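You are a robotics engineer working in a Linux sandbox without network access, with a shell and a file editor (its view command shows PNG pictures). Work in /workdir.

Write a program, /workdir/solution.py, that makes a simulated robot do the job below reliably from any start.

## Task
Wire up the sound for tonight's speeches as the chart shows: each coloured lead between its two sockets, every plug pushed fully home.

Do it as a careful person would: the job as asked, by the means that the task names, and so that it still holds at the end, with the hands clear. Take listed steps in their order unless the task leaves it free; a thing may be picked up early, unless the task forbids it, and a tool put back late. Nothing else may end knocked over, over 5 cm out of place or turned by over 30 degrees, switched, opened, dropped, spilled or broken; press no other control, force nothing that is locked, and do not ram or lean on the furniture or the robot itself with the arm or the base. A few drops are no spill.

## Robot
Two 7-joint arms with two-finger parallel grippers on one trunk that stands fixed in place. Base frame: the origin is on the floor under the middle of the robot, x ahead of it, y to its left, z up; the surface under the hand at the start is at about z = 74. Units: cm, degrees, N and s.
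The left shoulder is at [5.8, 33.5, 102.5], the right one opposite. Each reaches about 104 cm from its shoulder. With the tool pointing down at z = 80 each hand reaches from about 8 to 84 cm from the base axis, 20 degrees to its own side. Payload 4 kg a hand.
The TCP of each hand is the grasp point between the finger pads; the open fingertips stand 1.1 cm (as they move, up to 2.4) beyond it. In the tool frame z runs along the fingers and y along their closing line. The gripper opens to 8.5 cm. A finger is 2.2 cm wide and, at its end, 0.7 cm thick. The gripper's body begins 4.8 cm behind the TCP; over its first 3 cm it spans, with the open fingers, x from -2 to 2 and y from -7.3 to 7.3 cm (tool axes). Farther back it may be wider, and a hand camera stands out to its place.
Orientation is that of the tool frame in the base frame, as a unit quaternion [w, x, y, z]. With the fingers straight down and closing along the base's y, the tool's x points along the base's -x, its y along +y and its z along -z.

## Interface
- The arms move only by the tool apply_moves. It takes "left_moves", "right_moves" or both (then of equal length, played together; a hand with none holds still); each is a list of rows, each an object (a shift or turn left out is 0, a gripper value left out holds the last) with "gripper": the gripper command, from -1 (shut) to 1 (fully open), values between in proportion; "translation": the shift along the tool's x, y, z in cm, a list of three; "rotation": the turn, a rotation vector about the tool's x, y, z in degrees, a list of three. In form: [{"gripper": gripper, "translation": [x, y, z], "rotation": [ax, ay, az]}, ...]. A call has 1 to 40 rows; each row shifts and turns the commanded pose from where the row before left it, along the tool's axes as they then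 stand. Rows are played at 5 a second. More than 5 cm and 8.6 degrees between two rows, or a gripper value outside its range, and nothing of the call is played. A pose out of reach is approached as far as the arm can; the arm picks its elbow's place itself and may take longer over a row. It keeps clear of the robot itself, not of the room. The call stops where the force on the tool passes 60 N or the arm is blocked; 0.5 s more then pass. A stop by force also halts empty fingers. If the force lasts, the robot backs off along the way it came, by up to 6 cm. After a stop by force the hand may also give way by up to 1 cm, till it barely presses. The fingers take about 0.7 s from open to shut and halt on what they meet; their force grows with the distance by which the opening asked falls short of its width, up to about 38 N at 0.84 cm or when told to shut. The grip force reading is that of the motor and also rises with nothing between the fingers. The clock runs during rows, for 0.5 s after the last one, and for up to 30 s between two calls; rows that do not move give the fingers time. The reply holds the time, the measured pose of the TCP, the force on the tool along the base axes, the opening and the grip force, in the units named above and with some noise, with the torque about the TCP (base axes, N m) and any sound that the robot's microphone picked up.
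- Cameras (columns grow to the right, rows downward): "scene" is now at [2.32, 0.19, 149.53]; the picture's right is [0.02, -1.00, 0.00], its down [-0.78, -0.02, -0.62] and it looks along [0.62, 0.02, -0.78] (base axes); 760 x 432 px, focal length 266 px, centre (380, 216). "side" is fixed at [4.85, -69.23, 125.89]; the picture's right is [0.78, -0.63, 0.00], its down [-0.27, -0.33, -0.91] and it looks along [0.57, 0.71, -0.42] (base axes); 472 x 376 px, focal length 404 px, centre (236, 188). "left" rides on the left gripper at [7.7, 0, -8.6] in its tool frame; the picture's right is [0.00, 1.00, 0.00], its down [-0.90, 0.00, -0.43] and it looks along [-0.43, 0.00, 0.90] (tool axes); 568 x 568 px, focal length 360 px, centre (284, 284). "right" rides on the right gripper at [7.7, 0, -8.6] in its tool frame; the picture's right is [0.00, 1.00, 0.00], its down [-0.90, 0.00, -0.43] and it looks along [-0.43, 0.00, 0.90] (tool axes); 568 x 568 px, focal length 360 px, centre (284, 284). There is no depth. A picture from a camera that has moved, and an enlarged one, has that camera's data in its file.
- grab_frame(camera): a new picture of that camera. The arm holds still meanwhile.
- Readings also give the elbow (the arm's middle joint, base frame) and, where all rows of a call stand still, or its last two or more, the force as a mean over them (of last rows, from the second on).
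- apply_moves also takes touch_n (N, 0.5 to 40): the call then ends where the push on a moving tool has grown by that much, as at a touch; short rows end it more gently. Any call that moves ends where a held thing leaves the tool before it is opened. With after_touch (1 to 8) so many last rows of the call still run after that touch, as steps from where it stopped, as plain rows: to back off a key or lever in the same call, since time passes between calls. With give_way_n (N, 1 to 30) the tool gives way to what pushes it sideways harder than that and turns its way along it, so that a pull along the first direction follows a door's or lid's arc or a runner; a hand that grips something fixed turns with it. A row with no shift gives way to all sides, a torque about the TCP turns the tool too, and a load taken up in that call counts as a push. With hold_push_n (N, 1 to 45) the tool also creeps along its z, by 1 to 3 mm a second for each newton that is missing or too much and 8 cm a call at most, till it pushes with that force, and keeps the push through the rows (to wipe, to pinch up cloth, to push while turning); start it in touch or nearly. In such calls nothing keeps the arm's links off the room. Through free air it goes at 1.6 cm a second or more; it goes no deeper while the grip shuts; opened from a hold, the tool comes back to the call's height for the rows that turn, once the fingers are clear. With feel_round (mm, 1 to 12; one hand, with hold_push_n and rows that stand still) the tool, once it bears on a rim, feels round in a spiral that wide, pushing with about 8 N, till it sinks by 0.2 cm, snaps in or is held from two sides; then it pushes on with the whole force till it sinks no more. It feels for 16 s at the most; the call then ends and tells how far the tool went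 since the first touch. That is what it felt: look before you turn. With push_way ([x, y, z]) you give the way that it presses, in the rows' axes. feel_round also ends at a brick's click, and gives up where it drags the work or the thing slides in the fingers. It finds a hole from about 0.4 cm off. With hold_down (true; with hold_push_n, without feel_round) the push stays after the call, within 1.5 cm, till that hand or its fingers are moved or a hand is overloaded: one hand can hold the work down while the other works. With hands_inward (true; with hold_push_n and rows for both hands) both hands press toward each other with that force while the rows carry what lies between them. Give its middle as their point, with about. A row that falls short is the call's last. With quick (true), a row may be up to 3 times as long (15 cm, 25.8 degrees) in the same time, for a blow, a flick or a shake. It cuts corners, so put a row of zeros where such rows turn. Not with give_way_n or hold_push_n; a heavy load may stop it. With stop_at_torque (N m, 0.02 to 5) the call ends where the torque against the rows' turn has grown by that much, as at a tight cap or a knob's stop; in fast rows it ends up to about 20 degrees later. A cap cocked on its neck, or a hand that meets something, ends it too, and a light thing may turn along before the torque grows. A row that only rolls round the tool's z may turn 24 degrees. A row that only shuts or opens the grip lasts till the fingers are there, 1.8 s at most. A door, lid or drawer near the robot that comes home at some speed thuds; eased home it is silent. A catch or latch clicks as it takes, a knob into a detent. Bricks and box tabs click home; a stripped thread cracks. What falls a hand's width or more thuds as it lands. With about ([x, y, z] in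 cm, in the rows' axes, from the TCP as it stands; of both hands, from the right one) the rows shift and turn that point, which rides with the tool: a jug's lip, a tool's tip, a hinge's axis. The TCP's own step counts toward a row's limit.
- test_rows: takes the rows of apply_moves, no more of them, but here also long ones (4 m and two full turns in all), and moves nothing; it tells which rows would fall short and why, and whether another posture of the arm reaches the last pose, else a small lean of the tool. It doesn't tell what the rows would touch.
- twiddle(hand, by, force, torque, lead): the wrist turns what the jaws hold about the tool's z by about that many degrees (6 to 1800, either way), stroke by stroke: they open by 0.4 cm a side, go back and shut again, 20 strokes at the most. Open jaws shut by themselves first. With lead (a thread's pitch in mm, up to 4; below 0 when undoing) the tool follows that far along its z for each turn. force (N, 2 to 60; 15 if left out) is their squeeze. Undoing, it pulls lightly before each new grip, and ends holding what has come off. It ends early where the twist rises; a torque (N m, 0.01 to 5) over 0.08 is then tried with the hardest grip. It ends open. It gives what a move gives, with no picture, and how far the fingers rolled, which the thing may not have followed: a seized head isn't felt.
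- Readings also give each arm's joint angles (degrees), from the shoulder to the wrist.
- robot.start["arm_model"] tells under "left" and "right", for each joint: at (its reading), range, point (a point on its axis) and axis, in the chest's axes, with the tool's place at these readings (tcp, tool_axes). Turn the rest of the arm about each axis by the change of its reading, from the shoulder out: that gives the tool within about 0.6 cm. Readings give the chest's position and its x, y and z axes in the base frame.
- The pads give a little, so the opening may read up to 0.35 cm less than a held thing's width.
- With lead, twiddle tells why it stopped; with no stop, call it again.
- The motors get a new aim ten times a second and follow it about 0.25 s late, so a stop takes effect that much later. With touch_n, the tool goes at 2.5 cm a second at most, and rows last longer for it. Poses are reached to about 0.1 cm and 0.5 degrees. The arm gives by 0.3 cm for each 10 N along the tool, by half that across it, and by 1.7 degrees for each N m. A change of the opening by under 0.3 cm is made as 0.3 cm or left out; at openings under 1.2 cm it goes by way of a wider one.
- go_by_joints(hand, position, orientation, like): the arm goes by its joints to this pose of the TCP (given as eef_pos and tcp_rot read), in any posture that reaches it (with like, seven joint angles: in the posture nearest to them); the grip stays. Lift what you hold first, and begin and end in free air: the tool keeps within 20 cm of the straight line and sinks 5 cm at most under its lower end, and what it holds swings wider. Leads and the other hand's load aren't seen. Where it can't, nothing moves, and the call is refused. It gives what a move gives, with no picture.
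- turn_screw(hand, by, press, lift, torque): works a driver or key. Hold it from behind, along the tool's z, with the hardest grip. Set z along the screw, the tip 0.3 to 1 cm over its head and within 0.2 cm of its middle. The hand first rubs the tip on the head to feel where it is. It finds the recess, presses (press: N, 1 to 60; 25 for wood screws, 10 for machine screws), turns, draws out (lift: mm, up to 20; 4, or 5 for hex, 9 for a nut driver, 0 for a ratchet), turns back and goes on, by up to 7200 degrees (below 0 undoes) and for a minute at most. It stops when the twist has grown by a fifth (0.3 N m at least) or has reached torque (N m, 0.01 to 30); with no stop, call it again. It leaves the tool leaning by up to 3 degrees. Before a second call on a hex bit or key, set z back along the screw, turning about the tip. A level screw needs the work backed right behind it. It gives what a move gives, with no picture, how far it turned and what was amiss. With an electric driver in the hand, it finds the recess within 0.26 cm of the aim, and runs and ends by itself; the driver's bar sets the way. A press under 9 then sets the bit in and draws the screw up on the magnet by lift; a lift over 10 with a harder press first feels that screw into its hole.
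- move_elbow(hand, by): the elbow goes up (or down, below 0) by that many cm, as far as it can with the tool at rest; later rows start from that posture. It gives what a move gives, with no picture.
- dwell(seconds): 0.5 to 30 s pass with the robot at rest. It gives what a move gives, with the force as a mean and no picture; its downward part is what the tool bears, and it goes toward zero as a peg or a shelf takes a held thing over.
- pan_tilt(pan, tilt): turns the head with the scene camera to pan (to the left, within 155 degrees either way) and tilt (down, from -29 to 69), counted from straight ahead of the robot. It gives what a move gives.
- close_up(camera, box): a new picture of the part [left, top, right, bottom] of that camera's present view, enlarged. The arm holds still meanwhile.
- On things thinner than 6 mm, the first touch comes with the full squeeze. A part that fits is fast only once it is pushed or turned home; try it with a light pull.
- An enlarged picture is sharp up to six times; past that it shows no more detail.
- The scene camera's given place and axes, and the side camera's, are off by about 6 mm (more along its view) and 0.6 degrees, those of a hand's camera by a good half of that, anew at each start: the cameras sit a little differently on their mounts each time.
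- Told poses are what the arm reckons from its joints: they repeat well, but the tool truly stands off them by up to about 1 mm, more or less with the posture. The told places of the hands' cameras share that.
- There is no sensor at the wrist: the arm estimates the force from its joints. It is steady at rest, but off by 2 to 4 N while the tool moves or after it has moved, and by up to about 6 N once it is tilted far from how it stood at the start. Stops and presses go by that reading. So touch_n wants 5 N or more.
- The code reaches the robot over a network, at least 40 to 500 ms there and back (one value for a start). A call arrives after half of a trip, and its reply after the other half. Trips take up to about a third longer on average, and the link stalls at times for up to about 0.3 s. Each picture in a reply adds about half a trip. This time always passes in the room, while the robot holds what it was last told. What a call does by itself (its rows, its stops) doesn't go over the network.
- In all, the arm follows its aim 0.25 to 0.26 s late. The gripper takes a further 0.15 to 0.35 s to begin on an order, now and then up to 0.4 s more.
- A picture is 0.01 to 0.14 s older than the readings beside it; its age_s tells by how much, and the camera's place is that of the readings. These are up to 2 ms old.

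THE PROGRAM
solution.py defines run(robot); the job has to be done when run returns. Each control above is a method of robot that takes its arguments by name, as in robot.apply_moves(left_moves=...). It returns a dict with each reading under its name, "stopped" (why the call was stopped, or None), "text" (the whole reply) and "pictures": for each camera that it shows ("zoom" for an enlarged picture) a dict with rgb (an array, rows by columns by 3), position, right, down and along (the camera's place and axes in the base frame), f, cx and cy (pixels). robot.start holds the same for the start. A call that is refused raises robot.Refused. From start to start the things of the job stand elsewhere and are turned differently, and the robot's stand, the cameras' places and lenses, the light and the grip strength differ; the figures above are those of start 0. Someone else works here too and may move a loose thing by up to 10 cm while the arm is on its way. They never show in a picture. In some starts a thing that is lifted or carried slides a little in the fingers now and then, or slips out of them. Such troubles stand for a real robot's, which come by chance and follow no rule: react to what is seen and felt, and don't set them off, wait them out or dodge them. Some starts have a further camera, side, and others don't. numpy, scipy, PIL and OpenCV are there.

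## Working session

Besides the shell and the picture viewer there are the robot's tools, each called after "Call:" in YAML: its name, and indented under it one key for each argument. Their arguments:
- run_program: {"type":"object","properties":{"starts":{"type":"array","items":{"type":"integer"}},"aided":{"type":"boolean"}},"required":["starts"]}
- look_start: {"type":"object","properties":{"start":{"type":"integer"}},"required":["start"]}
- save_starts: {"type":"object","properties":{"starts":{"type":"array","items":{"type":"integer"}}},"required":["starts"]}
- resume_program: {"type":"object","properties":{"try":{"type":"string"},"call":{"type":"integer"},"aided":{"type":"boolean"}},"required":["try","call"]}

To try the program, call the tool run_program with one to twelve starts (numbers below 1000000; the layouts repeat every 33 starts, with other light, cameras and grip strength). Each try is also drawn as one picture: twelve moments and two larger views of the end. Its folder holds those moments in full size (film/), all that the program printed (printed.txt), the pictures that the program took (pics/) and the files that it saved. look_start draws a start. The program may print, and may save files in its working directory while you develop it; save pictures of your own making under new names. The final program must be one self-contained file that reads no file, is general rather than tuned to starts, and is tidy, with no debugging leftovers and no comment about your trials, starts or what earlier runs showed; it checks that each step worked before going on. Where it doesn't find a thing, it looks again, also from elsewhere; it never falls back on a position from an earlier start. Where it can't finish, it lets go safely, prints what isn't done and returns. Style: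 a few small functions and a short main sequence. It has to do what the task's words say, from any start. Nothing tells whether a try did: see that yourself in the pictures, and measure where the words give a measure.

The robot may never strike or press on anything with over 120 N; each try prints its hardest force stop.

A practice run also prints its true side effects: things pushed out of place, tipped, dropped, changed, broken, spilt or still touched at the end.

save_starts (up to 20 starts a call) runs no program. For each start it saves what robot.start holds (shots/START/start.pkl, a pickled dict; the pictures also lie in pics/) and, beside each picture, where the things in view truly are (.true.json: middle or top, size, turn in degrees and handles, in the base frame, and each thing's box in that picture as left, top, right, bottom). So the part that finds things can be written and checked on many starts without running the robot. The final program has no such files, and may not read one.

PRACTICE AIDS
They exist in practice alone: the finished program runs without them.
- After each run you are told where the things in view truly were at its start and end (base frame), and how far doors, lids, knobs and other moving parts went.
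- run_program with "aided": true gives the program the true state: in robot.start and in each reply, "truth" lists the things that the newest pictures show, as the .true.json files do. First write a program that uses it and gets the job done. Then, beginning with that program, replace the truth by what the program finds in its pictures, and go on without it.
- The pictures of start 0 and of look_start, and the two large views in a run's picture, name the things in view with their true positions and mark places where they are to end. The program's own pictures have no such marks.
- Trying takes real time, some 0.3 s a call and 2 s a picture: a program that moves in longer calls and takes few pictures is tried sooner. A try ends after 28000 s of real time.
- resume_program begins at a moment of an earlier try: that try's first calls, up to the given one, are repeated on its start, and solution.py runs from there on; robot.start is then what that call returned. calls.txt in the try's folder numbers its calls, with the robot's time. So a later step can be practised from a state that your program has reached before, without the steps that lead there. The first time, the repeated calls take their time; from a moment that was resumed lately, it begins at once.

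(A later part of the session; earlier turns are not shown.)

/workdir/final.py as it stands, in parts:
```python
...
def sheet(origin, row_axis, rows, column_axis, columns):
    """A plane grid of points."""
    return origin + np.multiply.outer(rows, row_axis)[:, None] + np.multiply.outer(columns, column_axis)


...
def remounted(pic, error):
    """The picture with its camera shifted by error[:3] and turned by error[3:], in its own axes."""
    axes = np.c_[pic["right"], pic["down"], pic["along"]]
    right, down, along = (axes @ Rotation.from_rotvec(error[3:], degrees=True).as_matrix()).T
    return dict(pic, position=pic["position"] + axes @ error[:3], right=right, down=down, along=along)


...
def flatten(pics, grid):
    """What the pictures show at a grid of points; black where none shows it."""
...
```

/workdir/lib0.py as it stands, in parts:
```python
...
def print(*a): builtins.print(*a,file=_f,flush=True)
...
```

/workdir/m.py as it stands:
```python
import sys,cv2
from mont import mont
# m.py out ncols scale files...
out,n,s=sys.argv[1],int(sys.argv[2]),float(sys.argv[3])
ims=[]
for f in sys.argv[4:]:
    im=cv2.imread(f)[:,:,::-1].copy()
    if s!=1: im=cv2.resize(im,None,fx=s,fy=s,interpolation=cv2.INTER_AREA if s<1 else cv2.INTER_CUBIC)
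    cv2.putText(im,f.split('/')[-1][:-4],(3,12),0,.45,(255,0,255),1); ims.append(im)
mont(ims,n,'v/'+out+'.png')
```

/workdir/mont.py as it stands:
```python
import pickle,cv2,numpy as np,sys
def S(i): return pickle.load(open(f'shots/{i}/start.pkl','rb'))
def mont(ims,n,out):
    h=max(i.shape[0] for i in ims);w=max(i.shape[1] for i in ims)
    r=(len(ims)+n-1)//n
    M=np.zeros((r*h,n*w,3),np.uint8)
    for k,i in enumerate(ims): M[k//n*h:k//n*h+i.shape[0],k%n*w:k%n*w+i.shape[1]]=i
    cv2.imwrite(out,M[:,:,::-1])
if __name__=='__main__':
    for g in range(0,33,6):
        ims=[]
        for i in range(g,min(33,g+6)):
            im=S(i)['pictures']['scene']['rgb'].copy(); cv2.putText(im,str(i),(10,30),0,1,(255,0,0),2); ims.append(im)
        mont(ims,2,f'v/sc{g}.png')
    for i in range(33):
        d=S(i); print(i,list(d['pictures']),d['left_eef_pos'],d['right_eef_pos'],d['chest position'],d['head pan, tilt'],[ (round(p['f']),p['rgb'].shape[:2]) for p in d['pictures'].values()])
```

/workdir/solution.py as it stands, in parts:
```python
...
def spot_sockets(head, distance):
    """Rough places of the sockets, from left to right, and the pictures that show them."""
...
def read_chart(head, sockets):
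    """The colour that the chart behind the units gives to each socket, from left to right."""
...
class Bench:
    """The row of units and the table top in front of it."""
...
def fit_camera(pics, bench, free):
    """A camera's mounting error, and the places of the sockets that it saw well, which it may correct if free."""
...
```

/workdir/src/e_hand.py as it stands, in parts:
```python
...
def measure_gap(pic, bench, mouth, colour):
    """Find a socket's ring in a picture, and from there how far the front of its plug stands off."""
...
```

View /workdir/v/a.png

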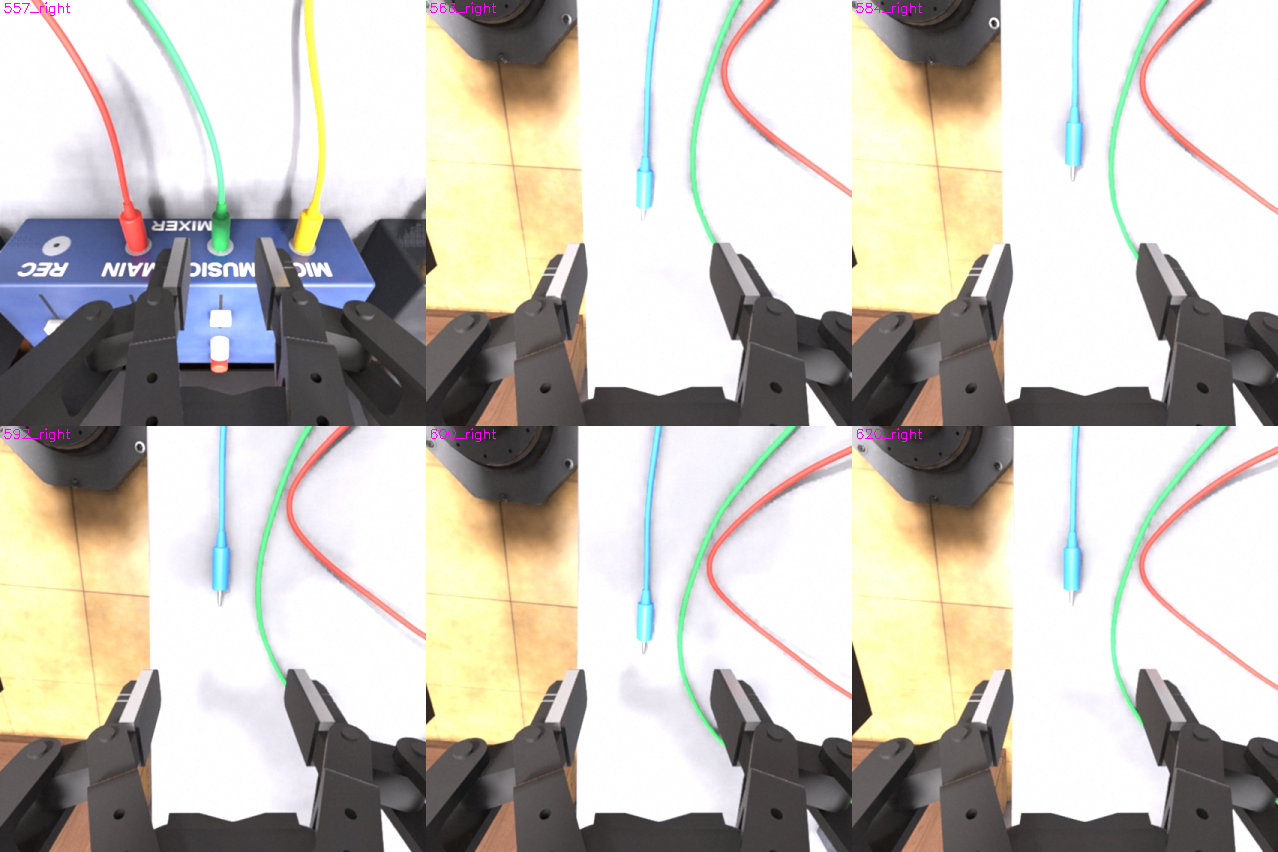

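```bash
cd /workdir; cat > e1.py <<'E'
import cv2,numpy as np,glob,json,os
im=cv2.imread('runs/025_start99265/pics/584_right.png')[...,::-1].astype(np.float32)
for r in (60,170,190): 
    p=im[r,286:308:3]; print(p.astype(int).tolist()); print(cv2.cvtColor(p[None]/255,cv2.COLOR_RGB2HSV)[0].round(2)[:,0])
rows=[]
for d in sorted(glob.glob('runs/02[0-9]_*')+glob.glob('runs/01[5-9]_*')):
    o=[d[5:]]
    for cam in ('left','right','scene'):
        fs=sorted(glob.glob(d+'/pics/*_%s.png'%cam))[1:]
        fs=fs[::max(1,len(fs)//8)]
        cl=[(cv2.imread(f)[:300].min(2)>=250).mean() for f in fs]
        o.append('%s %.2f %.2f'%(cam[0],np.median(cl) if cl else -1,max(cl,default=-1)))
    rows.append(o)
for o in rows:
    if max(float(x.split()[2]) for x in o[1:])>0.12: print(*o)
print(len(rows))
E
python3 e1.py; cat src/z_dev.py | head -60; cat runs/025_start99265/pics/584_right.json
```

```text
[[254, 254, 255], [255, 255, 255], [242, 255, 255], [150, 246, 248], [149, 255, 255], [144, 197, 235], [248, 245, 253], [255, 255, 255]]
[240.     0.   180.   181.22 180.   205.05 262.5    0.  ]
[[116, 218, 246], [125, 252, 255], [170, 255, 254], [216, 255, 255], [159, 254, 255], [119, 248, 255], [102, 216, 255], [136, 178, 237]]
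[192.92 181.38 179.29 180.   180.63 183.09 195.29 215.05]
[[116, 231, 251], [124, 254, 254], [167, 255, 255], [195, 255, 255], [138, 254, 254], [113, 240, 255], [94, 191, 252], [159, 176, 220]]
[188.89 180.   180.   180.   180.   186.34 203.16 223.28]
025_start99265 l 0.00 0.00 r 0.44 0.71 s 0.00 0.00
90

import pickle as _pickle, time as _time
np.set_printoptions(precision=2, suppress=True, linewidth=200)
_out = open("out.txt", "w"); _log = []; _state = {"n": 0, "tag": "", "truth": None, "t0": _time.time()}
def note(*a):
    print(f"[{_state['n']}]", *[round(float(v), 2) if isinstance(v, (float, np.floating)) else v for v in a], file=_out, flush=True)
def keep(tag, **k): _log.append(dict(k, tag=tag, n=_state["n"], truth=_state["truth"]))
def truth(colour):
    return [(t["centre"], t["yaw"], t["tilt"]) for t in _state["truth"] or [] if t["name"] == colour + " plug"]
def shot(tag, im): cv2.imwrite(f"{_state['n']:04d}_{tag}.jpg", np.clip(im, 0, 255).astype(np.uint8)[:, :, ::-1])
class _Proxy:
    def __init__(s, robot): s._r = robot; s.start = robot.start; s.Refused = robot.Refused
    def __getattr__(s, name):
        def call(**k):
            r = getattr(s._r, name)(**k); _state["n"] += 1
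            if r.get("truth"): _state["truth"] = r["truth"]
            if name == "apply_moves":
                h = "left" if "left_moves" in k else "right"
                R = Rotation.from_quat(np.roll(r[h + "_tcp_rot"], -1)).as_matrix()
                extra = [l[:120] for l in r["text"].split("\n") if not l.startswith(("left", "right", "chest", "head ", "clock", "stopped in", "stops so far"))]
                print(f"   {_state['n']} t{r['clock']} {h[0]} {len(k[h + '_moves'])}r", *[f"{a}={v}" for a, v in k.items() if not isinstance(v, list)], r[h + "_eef_pos"],
                      f"y{yaw_of(-R[:, 0]):.1f} t{np.degrees(np.arcsin(-R[2, 0])):.1f} F", r[h + "_wrist_force"], "g", r[h + "_finger_gap"], "J", *[round(v) for v in r[h + "_joint angles"]],
                      ("STOP " + r["stopped"][15:110]) if r["stopped"] else "", *extra, file=_out, flush=True)
            return r
        return call
_run = run
def run(robot):
    try: _run(_Proxy(robot))
    finally:
        note("END real", round(_time.time() - _state["t0"]))
        _pickle.dump(_log, open("log.pkl", "wb"))
{"position": [39.9, -24.54, 94.21], "right": [0.9958, 0.0916, -0.0046], "down": [0.0847, -0.9004, 0.4267], "along": [0.0349, -0.4252, -0.9044], "f": 360.4, "cx": 284.0, "cy": 284.0, "age_s": 0.034}
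```

```bash
cd /workdir; ls shots | wc -l; P=runs/025_start345213/pics; ls $P | grep png | head -75 | tr '\n' ' '; python3 m.py a 4 0.55 $(ls $P/*_left.png | sed -n 2,9p) $(ls $P/*_right.png | sed -n 2,5p); python3 m.py b 2 0.8 $(ls $P/*_scene.png | sed -n 2,2p) $(ls $P/*_zoom.png | head -3)
```

```text
33
000_left.png 000_right.png 000_scene.png 000_side.png 010_scene.png 011_zoom.png 012_zoom.png 013_scene.png 014_zoom.png 017_left.png 021_left.png 024_left.png 028_left.png 032_left.png 035_left.png 039_left.png 042_left.png 049_right.png 052_right.png 056_right.png 059_right.png 063_right.png 067_right.png 070_right.png 074_right.png 079_scene.png 080_zoom.png 081_zoom.png 083_scene.png 084_zoom.png 085_zoom.png 086_scene.png 087_zoom.png 090_left.png 094_left.png 097_left.png 101_left.png 104_left.png 108_left.png 111_left.png 114_left.png 121_right.png 124_right.png 127_right.png 131_right.png 134_right.png 138_right.png 141_right.png 144_right.png 149_scene.png 150_zoom.png 151_zoom.png 152_scene.png 153_zoom.png 156_left.png 159_left.png 163_left.png 166_left.png 169_left.png 173_left.png 176_left.png 179_left.png 185_right.png 188_right.png 191_right.png 195_right.png 198_right.png 201_right.png 205_right.png 208_right.png 211_scene.png 212_zoom.png 213_zoom.png 214_scene.png 215_zoom.png 
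```

View /workdir/v/a.png

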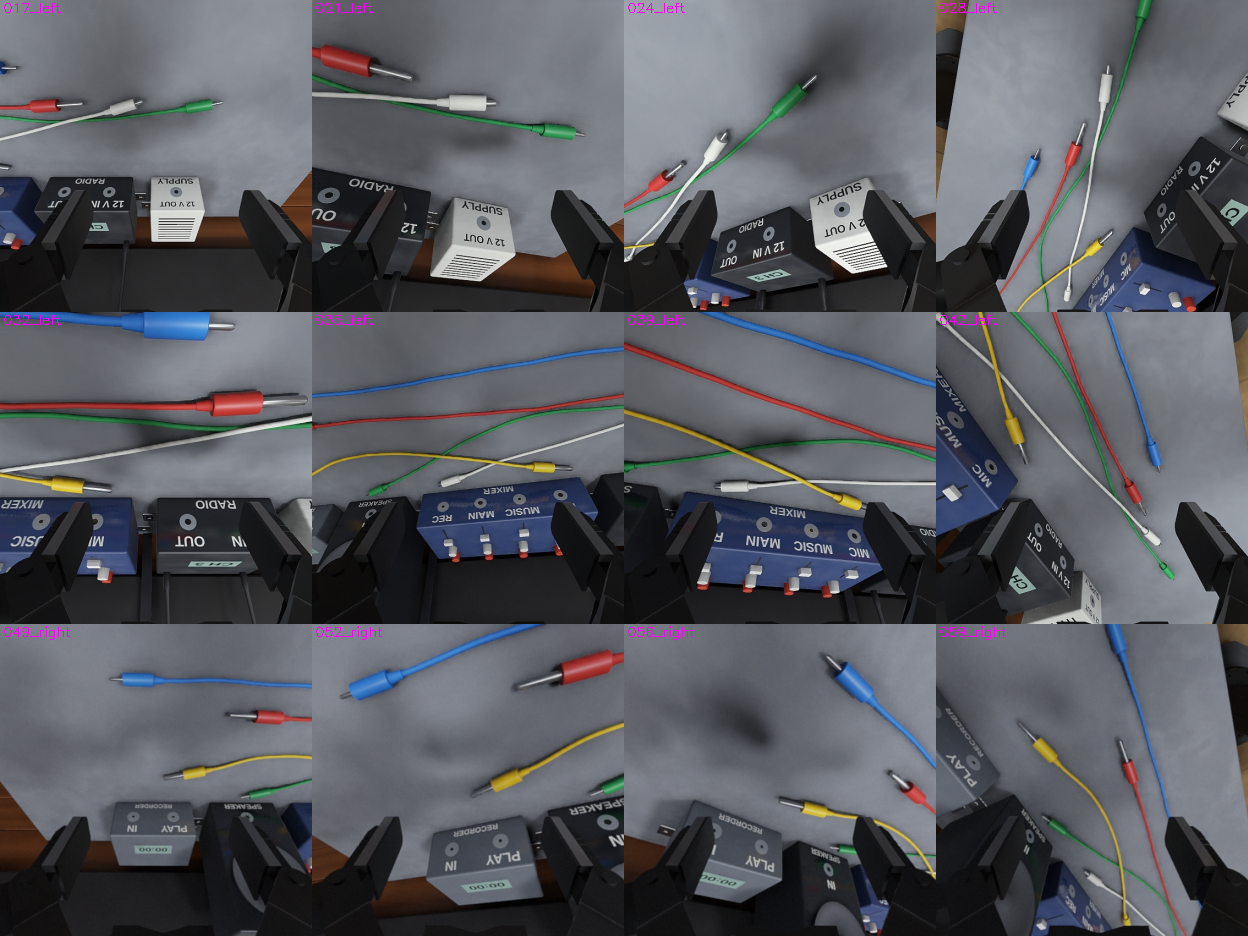

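View /workdir/v/b.png

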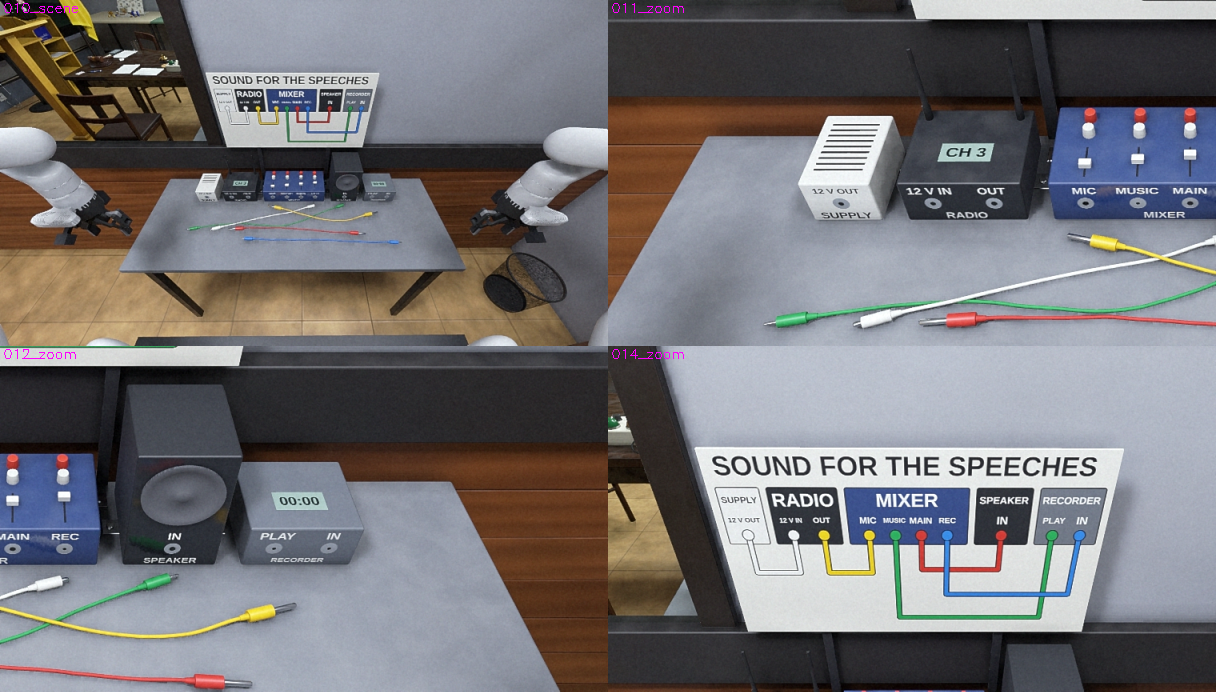

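```bash
cd /workdir; cat > rp.py <<'E'
import cv2,numpy as np,json,glob,importlib.util,sys
def load(f):
    j=json.load(open(f[:-4]+'.json')); p={k:(np.array(v) if isinstance(v,list) else v) for k,v in j.items()}
    p['rgb']=cv2.imread(f)[...,::-1].copy(); p['file']=f; return p
def mod(path='solution.py'):
    s=importlib.util.spec_from_file_location('S',path); m=importlib.util.module_from_spec(s); s.loader.exec_module(m); return m
class Head:
    def __init__(s,pics): s.p=list(pics)
    def picture(s): return s.p.pop(0)
    def close_up(s,*a): return s.p.pop(0)
def files(d): return sorted(glob.glob(d+'/pics/*.png'),key=lambda f:int(f.split('/')[-1].split('_')[0]))
E
cat > e2.py <<'E'
from rp import *
S=mod(); np.set_printoptions(precision=2,suppress=True,linewidth=200)
P='runs/025_start345213/pics/'
L=lambda *n:[load(glob.glob(P+'%03d_*.png'%i)[0]) for i in n]
h=Head(L(10,11,12,13,14))
rough,pics=S.spot_sockets(h,65); print(rough.T); w=S.read_chart(h,rough)
fr=S.find_ring; cnt=[]
def f(pic,g,a,span):
    r=fr(pic,g,a,span); cnt.append((span,r is not None)); return r
S.find_ring=f
from collections import Counter
res=[]
for ps in (L(17,21,24,28,32,35,39,42),L(49,52,56,59,63,67,70,74)):
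    cnt.clear()
    try: e,s=S.fit_camera(ps,S.Bench(rough,w),True); print(e,s); res.append(s)
    except S.Setback as x: print(x)
    print(Counter(cnt))
places=np.array([np.mean([s[k] for s in res if k in s],0) for k in range(10)])
cnt.clear()
try: print(S.fit_camera(pics,S.Bench(places,w),False))
except S.Setback as x: print(x)
print(Counter(cnt))
E
python3 e2.py
```

```text
[[ 62.02  62.09  62.09  62.09  62.09  62.09  62.09  62.09  62.09  62.09]
 [ 40.08  29.83  22.97  12.77   6.96   1.14  -4.77 -16.78 -28.21 -34.41]
 [ 77.2   77.2   77.2   77.2   77.2   77.2   77.2   77.2   77.2   77.2 ]]
[-0.62  0.15  0.67  0.19 -0.08  0.05] {0: array([64.43, 40.55, 77.19]), 1: array([64.45, 30.07, 77.17]), 2: array([64.46, 23.07, 77.16]), 3: array([64.48, 12.58, 77.14]), 4: array([64.49,  6.57, 77.13]), 5: array([64.5 ,  0.57, 77.12])}
Counter({(1.2, True): 28, (0.4, True): 28, (2.8, False): 19, (2.8, True): 18, (1.2, False): 8, (0.4, False): 8})
[-0.16 -0.04  0.12  0.37 -0.07 -0.15] {7: array([ 64.53, -17.92,  77.21]), 8: array([ 64.55, -29.73,  77.2 ]), 9: array([ 64.56, -36.14,  77.2 ]), 5: array([64.51,  0.6 , 77.23]), 6: array([64.52, -5.42, 77.22]), 3: array([64.49, 12.6 , 77.24]), 4: array([64.5 ,  6.6 , 77.23])}
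Counter({(1.2, True): 29, (0.4, True): 29, (2.8, False): 20, (2.8, True): 16, (1.2, False): 7, (0.4, False): 6})
the sockets could not be measured
Counter({(2.8, False): 6, (2.8, True): 5})
```

```bash
cd /workdir; P=runs/025_start174051/pics; ls $P | grep png | sed -n '26,200p' | tr '\n' ' ' | sed 's/.png//g'; python3 m.py a 4 0.55 $(ls $P/*_zoom.png | tail -10 | head -4)
```

```text
080_scene 081_zoom 082_zoom 083_scene 084_zoom 085_zoom 098_scene 099_zoom 100_zoom 103_left 117_left 118_zoom 136_left 137_zoom 159_left 160_zoom 164_scene 165_zoom 166_zoom 169_left 184_scene 185_zoom 186_zoom 189_left 202_left 203_zoom 219_left 220_zoom 240_left 241_zoom 245_scene 246_zoom 247_zoom 250_left 264_left 265_zoom 279_left 280_zoom 283_scene 284_zoom 285_zoom 288_left 302_scene 303_zoom 304_zoom 307_left 318_left 319_zoom 336_left 337_zoom 340_scene 341_zoom 342_zoom 345_right 357_right 358_zoom 374_right 375_zoom 396_right 397_zoom 400_scene 401_zoom 402_zoom 405_left 416_left 417_zoom 436_left 437_zoom 440_scene 441_zoom 442_zoom 445_right 455_right 456_zoom 475_right 476_zoom 479_scene 480_zoom 481_zoom 484_right 496_right 497_zoom 515_right 516_zoom 519_scene 520_zoom 521_zoom 524_right 543_scene 544_zoom 545_zoom 548_right 559_right 560_zoom 576_right 577_zoom 580_scene 581_zoom 582_zoom 585_left 599_scene 600_zoom 601_zoom 604_left 615_left 616_zoom 639_left 640_zoom 643_scene 644_zoom 645_zoom 648_left 649_zoom 652_left 653_zoom 656_left 657_zoom 660_left 661_zoom 664_left 665_zoom 668_left 669_zoom 674_right 675_zoom 678_right 679_zoom 682_right 683_zoom 686_right 687_zoom 
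```

View /workdir/v/a.png

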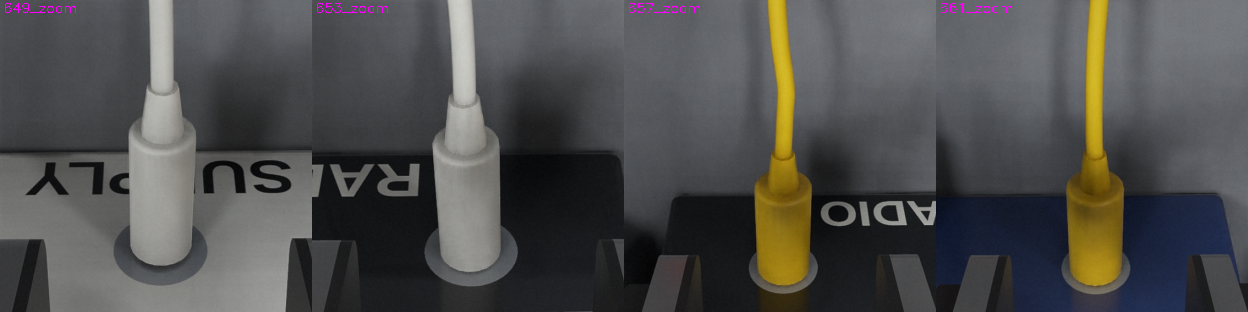

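```bash
cd /workdir; cat > e3.py <<'E'
from rp import *
S=mod(); np.set_printoptions(precision=2,suppress=True,linewidth=200)
d=sys.argv[1]; F=[f for f in files(d) if '/000_' not in f]
h=Head(map(load,F[:5])); rough,pics=S.spot_sockets(h,65); w=S.read_chart(h,rough)
e,s=S.fit_camera(list(map(load,F[5:13])),S.Bench(rough,w),True)
e2,s2=S.fit_camera(list(map(load,F[13:21])),S.Bench(rough,w),True)
b=S.Bench(np.array([np.mean([q[k] for q in (s,s2) if k in q],0) for k in range(10)]),w)
for n,k in eval(sys.argv[2]):
    print(n,k,S.measure_gap(S.remounted(load(d+'/pics/%03d_zoom.png'%n),e),b,s[k],w[k]))
E
python3 e3.py runs/025_start174051 "[(137,0),(160,0),(649,0),(220,1),(241,1),(653,1),(657,2)]" || python3 e3.py runs/025_start174051 "[(137,1),(160,1),(649,0),(220,0),(241,0),(653,1),(657,2)]"; cat q.sh; sh q.sh 024 | cut -c1-260; grep -n "DEV" src/*.py | cut -c1-200
```

```text
for d in runs/$1_*; do echo ${d#runs/} snaps $(grep -c "heard.*snap" $d/out.txt) $(grep -oh "heard.*" $d/out.txt | grep -v snap | tr '\n' ' ') slips $(grep -cE "left the|leaves" $d/out.txt) blocked $(grep -c "blocked" $d/out.txt) sleeve $(grep -c "\] sleeve" $d/out.txt) tasks $(grep -c TASK $d/out.txt) maxgap $(grep "\] gap" $d/out.txt | tail -10 | awk '{print $3}' | sort -n | tail -1); done
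024_start157771 snaps 10 slips 0 blocked 0 sleeve 4 tasks 13 maxgap 0.01
024_start283233 snaps 10 slips 0 blocked 0 sleeve 2 tasks 11 maxgap 0.01
024_start40156 snaps 10 slips 0 blocked 0 sleeve 4 tasks 13 maxgap 0.0
024_start524824 snaps 10 slips 0 blocked 0 sleeve 3 tasks 13 maxgap 0.02
024_start620818 snaps 10 slips 0 blocked 0 sleeve 4 tasks 17 maxgap 0.02
024_start717078 snaps 10 slips 0 blocked 0 sleeve 5 tasks 14 maxgap 0.02
024_start822 snaps 10 slips 0 blocked 0 sleeve 4 tasks 12 maxgap 0.01
024_start824564 snaps 10 slips 0 blocked 0 sleeve 4 tasks 16 maxgap 0.01
024_start858216 snaps 10 slips 0 blocked 0 sleeve 4 tasks 14 maxgap 0.01
024_start87474 snaps 10 slips 0 blocked 0 sleeve 4 tasks 13 maxgap 0.01
024_start889142 snaps 10 slips 0 blocked 0 sleeve 3 tasks 13 maxgap 0.01
024_start909035 snaps 10 slips 0 blocked 0 sleeve 2 tasks 18 maxgap 0.03
src/b_arm.py:122:            note("posture", self.read("joint angles"))  #DEV
src/c_sockets.py:185:    note("fit", best[:6], len(sightings), dict(fitting), np.median(abs(misses(best))), places(best).T)  #DEV
src/e_hand.py:41:    note("held", (held.front - plug.front) @ frame, _[3], score)  #DEV
src/e_hand.py:54:    keep("held", pic=pic, plug=tuple(plug), pose=arm.pose(), sockets=arm.sockets)  #DEV
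src/e_hand.py:70:    note("ring", mouths[rim_match(pic, [Arc(0, RING_RADIUS, 2, 110, 20)], mouths, axes, 2).argmax()] - mouth, rim_match(pic, [Arc(0, RING_RADIUS, 2, 110, 20)], mouths, axes, 2).max())
src/e_hand.py:74:    note("gap", (mouth - fronts[match.argmax()]) @ bench.inward, match.max(), truth(colour))  #DEV
src/e_hand.py:86:    keep("seat", pic=pic, mouth=mouth, colour=colour, yaw=bench.yaw)  #DEV
src/f_moves.py:27:        note("down", arm.pose()[0][2] - position[2])  #DEV
src/f_moves.py:34:        note("brush")  #DEV
src/f_moves.py:83:    note("pick", plug.front + plug.axis * (pin - 4) / 2, yaw_of(plug.axis), crowding(table, plug, 0.3), crowding(table, plug, 1.3), truth(plug.colour))  #DEV
src/f_moves.py:113:    note("carry", outside, draw, len(beyond))  #DEV
src/f_moves.py:161:        note("aligned", arm.place(plug.front + plug.axis * (pin - 4) / 2), mouth, truth(plug.colour))  #DEV
src/f_moves.py:163:        note("pushed", arm.place(pin_tip(plug)) - mouth, entered())  #DEV
src/f_moves.py:168:            note("felt", arm.place(pin_tip(plug)) - mouth, truth(plug.colour))  #DEV
src/f_moves.py:185:    note("sleeve")  #DEV
src/g_plan.py:109:    note("relocate", arm.name, hold, length, shift, cost(shift), trailing(plug, hold, length, shift, turn).front)  #DEV
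src/g_plan.py:155:                    note("rake", arm.name, point, yaw, tilt, lean)  #DEV
src/g_plan.py:168:    note("free", drawback, point)  #DEV
src/g_plan.py:186:    note("SURVEY", sorted(bench.filled)); shot("top", image)  #DEV
src/g_plan.py:187:    keep("survey", pics=pics)  #DEV
src/g_plan.py:223:    note("TASK", end.socket, end.plug.colour, end.plug.front, yaw_of(end.plug.axis), end.seen, arm and arm.name, hampered(arms, bench, table, end), overhang(bench, table, end))  #DEV
src/g_plan.py:265:            note("SETBACK", setback)  #DEV
src/g_plan.py:279:        keep("bearings", head=head.error, arms=[(a.camera.error, a.sockets, a.shoulder) for a in arms], bench=dict(vars(bench)))  #DEVTraceback (most recent call last):
  File "/workdir/e3.py", line 9, in <module>
    print(n,k,S.measure_gap(S.remounted(load(d+'/pics/%03d_zoom.png'%n),e),b,s[k],w[k]))
              ~~~~~~~~~~~~~^^^^^^^^^^^^^^^^^^^^^^^^^^^^^^^^^^^^^^^^^^^^^^^^^^^^^^^^^^^^
  File "/workdir/solution.py", line 674, in measure_gap
    raise Setback(f"the {colour} plug did not stay in its socket")
S.Setback: the white plug did not stay in its socket
Traceback (most recent call last):
  File "/workdir/e3.py", line 9, in <module>
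    print(n,k,S.measure_gap(S.remounted(load(d+'/pics/%03d_zoom.png'%n),e),b,s[k],w[k]))
              ~~~~~~~~~~~~~^^^^^^^^^^^^^^^^^^^^^^^^^^^^^^^^^^^^^^^^^^^^^^^^^^^^^^^^^^^^
  File "/workdir/solution.py", line 674, in measure_gap
    raise Setback(f"the {colour} plug did not stay in its socket")
S.Setback: the white plug did not stay in its socket
```

```bash
cd /workdir; sed -i 's/^    print(n,k,S.measure_gap\(.*\))$/    try: print(n,k,round(S.measure_gap\1,2))\n    except S.Setback: print(n,k,None)/' e3.py; python3 e3.py runs/025_start174051 "[(n,k) for n in (137,160,220,241,280,337,649,653) for k in (0,1)]"; grep -n "ring" src/e_hand.py | cut -c1-300; P=runs/025_start174051/pics; python3 m.py a 4 0.55 $P/137_zoom.png $P/160_zoom.png $P/280_zoom.png $P/337_zoom.png
```

```text
137 0 None
137 1 None
160 0 None
160 1 None
220 0 None
220 1 None
241 0 None
241 1 None
280 0 0.1
280 1 None
337 0 None
337 1 -0.03
649 0 0.13
649 1 None
653 0 None
653 1 -0.02
61:    showing = np.mean(classify(flatten(pics, plug) / table.grey) == LABEL[bench.wiring[socket]])
66:    """Find a socket's ring in a picture, and from there how far the front of its plug stands off."""
70:    note("ring", mouths[rim_match(pic, [Arc(0, RING_RADIUS, 2, 110, 20)], mouths, axes, 2).argmax()] - mouth, rim_match(pic, [Arc(0, RING_RADIUS, 2, 110, 20)], mouths, axes, 2).max())  #DEV
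82:    mouth, colour = arm.sockets[socket], bench.wiring[socket]
```

View /workdir/v/a.png

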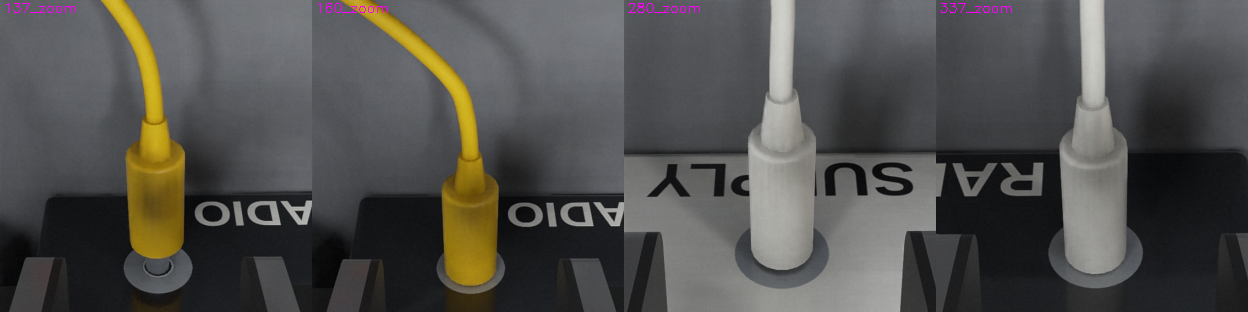

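```bash
cd /workdir; cat > e4.py <<'E'
from rp import *
from multiprocessing import Pool
S=mod(); np.set_printoptions(precision=2,suppress=True,linewidth=200)
def one(d):
    try:
        F=[f for f in files(d) if '/000_' not in f]
        h=Head(map(load,F[:5])); rough,pics=S.spot_sockets(h,65); w=S.read_chart(h,rough)
        L,R=list(map(load,F[5:13])),list(map(load,F[13:21]))
        e,s=S.fit_camera(L,S.Bench(rough,w),True)
        x=np.mean([v[0] for v in s.values()])
        g=S.sheet(np.array([x-10,0,74]),S.X,np.arange(-5,5,.5),S.Y,np.arange(-50,50,.5))
        t=[]
        for ps in (L,R,[load(F[0])]):
            im=S.flatten([ps[0]],g); t.append(np.median(im[im.any(2)]))
        st=[np.mean(cv2.imread(d+'/pics/000_%s.png'%c)) for c in ('left','right','scene')]
        return d[5:],rough[:,0].mean()-x,rough[0,1]-s[0][1],*t,*st
    except Exception as x: return None
if __name__=='__main__':
    ds={d.split('start')[1]:d for d in sorted(glob.glob('runs/02[0-9]_*')+glob.glob('runs/01[5-9]_*'))}
    r=[x for x in Pool(4).map(one,ds.values()) if x]
    a=np.array([x[1:] for x in r]); print(len(ds),len(r))
    for i,n in enumerate('dx dy left right scene l0 r0 s0'.split()): print(n,np.sort(a[:,i])[:5],np.median(a[:,i]).round(2),np.sort(a[:,i])[-6:],a[:,i].std().round(2))
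    for x in r:
        if max(x[3:6])>175: print(x[0],np.array(x[1:]))
E
nproc; time python3 e4.py; P=runs/025_start99265/pics; python3 m.py a 3 0.6 $P/000_left.png $P/000_right.png $(ls $P/*_right.png | sed -n 3p)
```

```text
2
80 79
dx [-2.38 -1.53 -1.53 -1.31 -1.28] 0.04 [1.34 1.65 1.82 1.83 1.92 2.26] 0.84
dy [-1.64 -1.61 -1.59 -1.58 -1.42] -0.21 [1.12 1.41 1.55 1.56 1.6  1.71] 0.8
left [100.92 111.36 113.32 115.9  117.25] 136.34 [159.63 159.93 160.66 160.7  164.16 172.67] 12.69
right [112.29 113.23 117.19 118.02 121.14] 139.48 [159.88 163.07 167.5  168.62 181.44 254.  ] 18.29
scene [119.29 123.3  123.48 126.34 126.92] 143.75 [158.15 159.68 163.64 164.96 166.29 171.95] 9.88
l0 [84.9  85.61 85.77 86.98 87.29] 105.11 [122.11 122.3  124.04 126.87 129.41 133.17] 10.12
r0 [82.2  82.61 82.92 88.76 89.17] 102.58 [118.14 120.66 122.13 128.82 129.13 181.2 ] 12.98
s0 [ 99.65 100.98 101.96 102.27 103.09] 112.71 [126.45 126.87 128.25 129.25 133.26 135.79] 8.31
015_start9 [ -0.27  -0.93 137.03 181.44 126.92 107.91 128.82 108.61]
025_start99265 [ -0.09  -0.39 133.44 254.   136.4  103.92 181.2  110.86]
real	1m31.368s
user	2m55.026s
sys	0m4.153s
```

View /workdir/v/a.png

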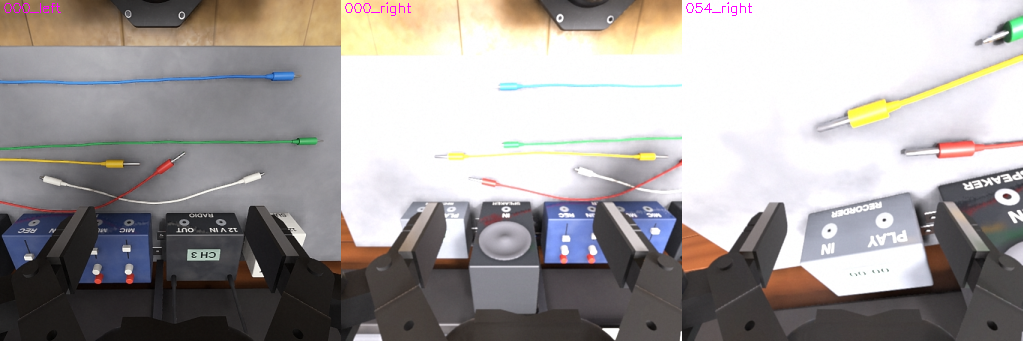

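Call:
save_starts:
  starts: [500017,500050,500083,500116,500149,500182,500215,500248,500001,500002,500003,500004,500005,500006,500007,500008,500009,500010,500011,500012]

```text
shots/500017: start.pkl, pics/000_scene.true.json, pics/000_right.true.json, pics/000_left.true.json, pics/000_side.true.json
shots/500050: start.pkl, pics/000_scene.true.json, pics/000_right.true.json, pics/000_left.true.json, pics/000_side.true.json
shots/500083: start.pkl, pics/000_scene.true.json, pics/000_right.true.json, pics/000_left.true.json, pics/000_side.true.json
shots/500116: start.pkl, pics/000_scene.true.json, pics/000_right.true.json, pics/000_left.true.json, pics/000_side.true.json
shots/500149: start.pkl, pics/000_scene.true.json, pics/000_right.true.json, pics/000_left.true.json, pics/000_side.true.json
shots/500182: start.pkl, pics/000_scene.true.json, pics/000_right.true.json, pics/000_left.true.json, pics/000_side.true.json
shots/500215: start.pkl, pics/000_scene.true.json, pics/000_right.true.json, pics/000_left.true.json, pics/000_side.true.json
shots/500248: start.pkl, pics/000_scene.true.json, pics/000_right.true.json, pics/000_left.true.json, pics/000_side.true.json
shots/500001: start.pkl, pics/000_scene.true.json, pics/000_right.true.json, pics/000_left.true.json, pics/000_side.true.json
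shots/500002: start.pkl, pics/000_scene.true.json, pics/000_right.true.json, pics/000_left.true.json, pics/000_side.true.json
shots/500003: start.pkl, pics/000_scene.true.json, pics/000_right.true.json, pics/000_left.true.json, pics/000_side.true.json
shots/500004: start.pkl, pics/000_scene.true.json, pics/000_right.true.json, pics/000_left.true.json, pics/000_side.true.json
shots/500005: start.pkl, pics/000_scene.true.json, pics/000_right.true.json, pics/000_left.true.json, pics/000_side.true.json
shots/500006: start.pkl, pics/000_scene.true.json, pics/000_right.true.json, pics/000_left.true.json, pics/000_side.true.json
shots/500007: start.pkl, pics/000_scene.true.json, pics/000_right.true.json, pics/000_left.true.json, pics/000_side.true.json
shots/500008: start.pkl, pics/000_scene.true.json, pics/000_right.true.json, pics/000_left.true.json, pics/000_side.true.json
shots/500009: start.pkl, pics/000_scene.true.json, pics/000_right.true.json, pics/000_left.true.json, pics/000_side.true.json
shots/500010: start.pkl, pics/000_scene.true.json, pics/000_right.true.json, pics/000_left.true.json, pics/000_side.true.json
shots/500011: start.pkl, pics/000_scene.true.json, pics/000_right.true.json, pics/000_left.true.json, pics/000_side.true.json
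shots/500012: start.pkl, pics/000_scene.true.json, pics/000_right.true.json, pics/000_left.true.json, pics/000_side.true.json
```

```bash
cd /workdir; cat > e5.py <<'E'
from rp import *
import pickle
S=mod()
g=S.sheet(np.array([48,0,74.]),S.X,np.arange(-8,8,.5),S.Y,np.arange(-50,50,.5))
rows=[]
for d in sorted(glob.glob('shots/*'))+list({d.split('start')[1]:d for d in sorted(glob.glob('runs/0[12]*'))}.values()):
    try: n=int(d.split('start')[-1].split('/')[-1])
    except: continue
    t=[]
    try:
      for c in ('left','right','scene'):
        p=load(d+'/pics/000_%s.png'%c); im=S.flatten([p],g); t.append(int(np.median(im[im.any(2)])) if im.any() else -1)
    except FileNotFoundError: continue
    rows.append((n%33,n,*t))
rows=sorted(set(rows)); print(len(rows))
for k in range(33): print(k,*['%d/%d/%d'%r[2:] for r in rows if r[0]==k])
E
python3 e5.py
```

```text
122
0 136/136/143 119/159/137 132/126/130
1 135/161/134 152/148/133 187/144/157 140/254/124 137/120/133 144/153/137 139/137/116 119/127/137 140/143/134 150/129/131 128/161/124 148/155/132
2 156/166/138 130/151/119 168/176/140
3 135/160/138 132/118/132 133/142/122
4 132/125/139 130/138/123 132/132/138
5 161/151/144 157/146/155 146/147/137
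6 142/127/132 150/147/146 152/168/131 154/170/135
7 143/135/129 151/153/147 136/145/132 145/168/131
8 143/152/132 155/148/127
9 147/175/124 148/140/119 136/150/140
10 147/146/127 139/132/128 149/138/134
11 146/127/136 110/135/128 147/154/137
12 151/156/118 135/135/134 143/146/146
13 147/147/137 134/165/143
14 114/134/133 154/136/135 155/156/136
15 130/126/128 145/152/139 139/197/132
16 147/154/140 137/149/142 121/172/161
17 163/149/132 128/141/141
18 167/154/141 136/128/126 115/154/143 141/138/143
19 132/132/154 142/144/132 156/128/142 144/120/118 133/132/135
20 111/149/123 149/160/139 161/151/128 158/141/123
21 148/154/146 131/139/119 174/147/124 143/152/127 140/148/143 158/161/139
22 129/155/140 131/122/127 168/190/143 147/149/137
23 143/165/136 150/123/136 130/162/132 171/165/143
24 145/137/136 149/159/152 120/129/141 104/132/144
25 158/127/138 144/144/145 123/145/125 169/131/128
26 113/126/134 149/132/125 142/140/119 140/123/132
27 153/154/126 154/143/143 171/158/135 167/147/138
28 150/158/131 149/158/124 137/154/113 162/162/132
29 123/161/129 146/155/138 158/127/131 161/126/129
30 129/131/139 149/137/136 157/145/144
31 136/187/139 162/140/138 164/143/129
32 122/141/141 130/156/115 129/140/134
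```

```bash
cd /workdir; cat ed.py; rm -rf src_v2; cp -r src src_v2; ls src; grep -n "look_closer\|fit_camera\|HOME" src/*.py | cut -c1-170
```

```text
def edit(f,*pairs):
    s=open('/workdir/src/'+f).read()
    for a,b in zip(pairs[::2],pairs[1::2]):
        assert s.count(a)==1,(f,s.count(a),a)
        s=s.replace(a,b)
    open('/workdir/src/'+f,'w').write(s)
def swap(f,start,end,new):
    s=open('/workdir/src/'+f).read(); a=s.index(start); b=s.index(end,a+1) if end else len(s)
    open('/workdir/src/'+f,'w').write(s[:a]+new+s[b:])
a_head.py
b_arm.py
c_sockets.py
d_map.py
e_hand.py
f_moves.py
g_plan.py
z_dev.py
src/c_sockets.py:156:def fit_camera(pics, bench, free):
src/c_sockets.py:202:    arm.camera.error, arm.sockets = fit_camera(pics, bench, free=True)
src/c_sockets.py:220:            head.error, _ = fit_camera(pics, bench, free=False)
src/f_moves.py:5:HOME = 0.15  # a plug whose front stands nearer to its socket than this is fully home
src/f_moves.py:45:def look_closer(arm, bench, point, way, height):
src/f_moves.py:77:    table = look_closer(arm, bench, plug.front, plug.axis, radius)
src/f_moves.py:205:        if gap < HOME and (arm.heard("snap") or socket in bench.home or not force):
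src/f_moves.py:211:    if gap > 2 * HOME:
src/g_plan.py:135:    cord = look_closer(arm, bench, point + way * 2, way, 0.25).cord(colour, point + way * 6)
```

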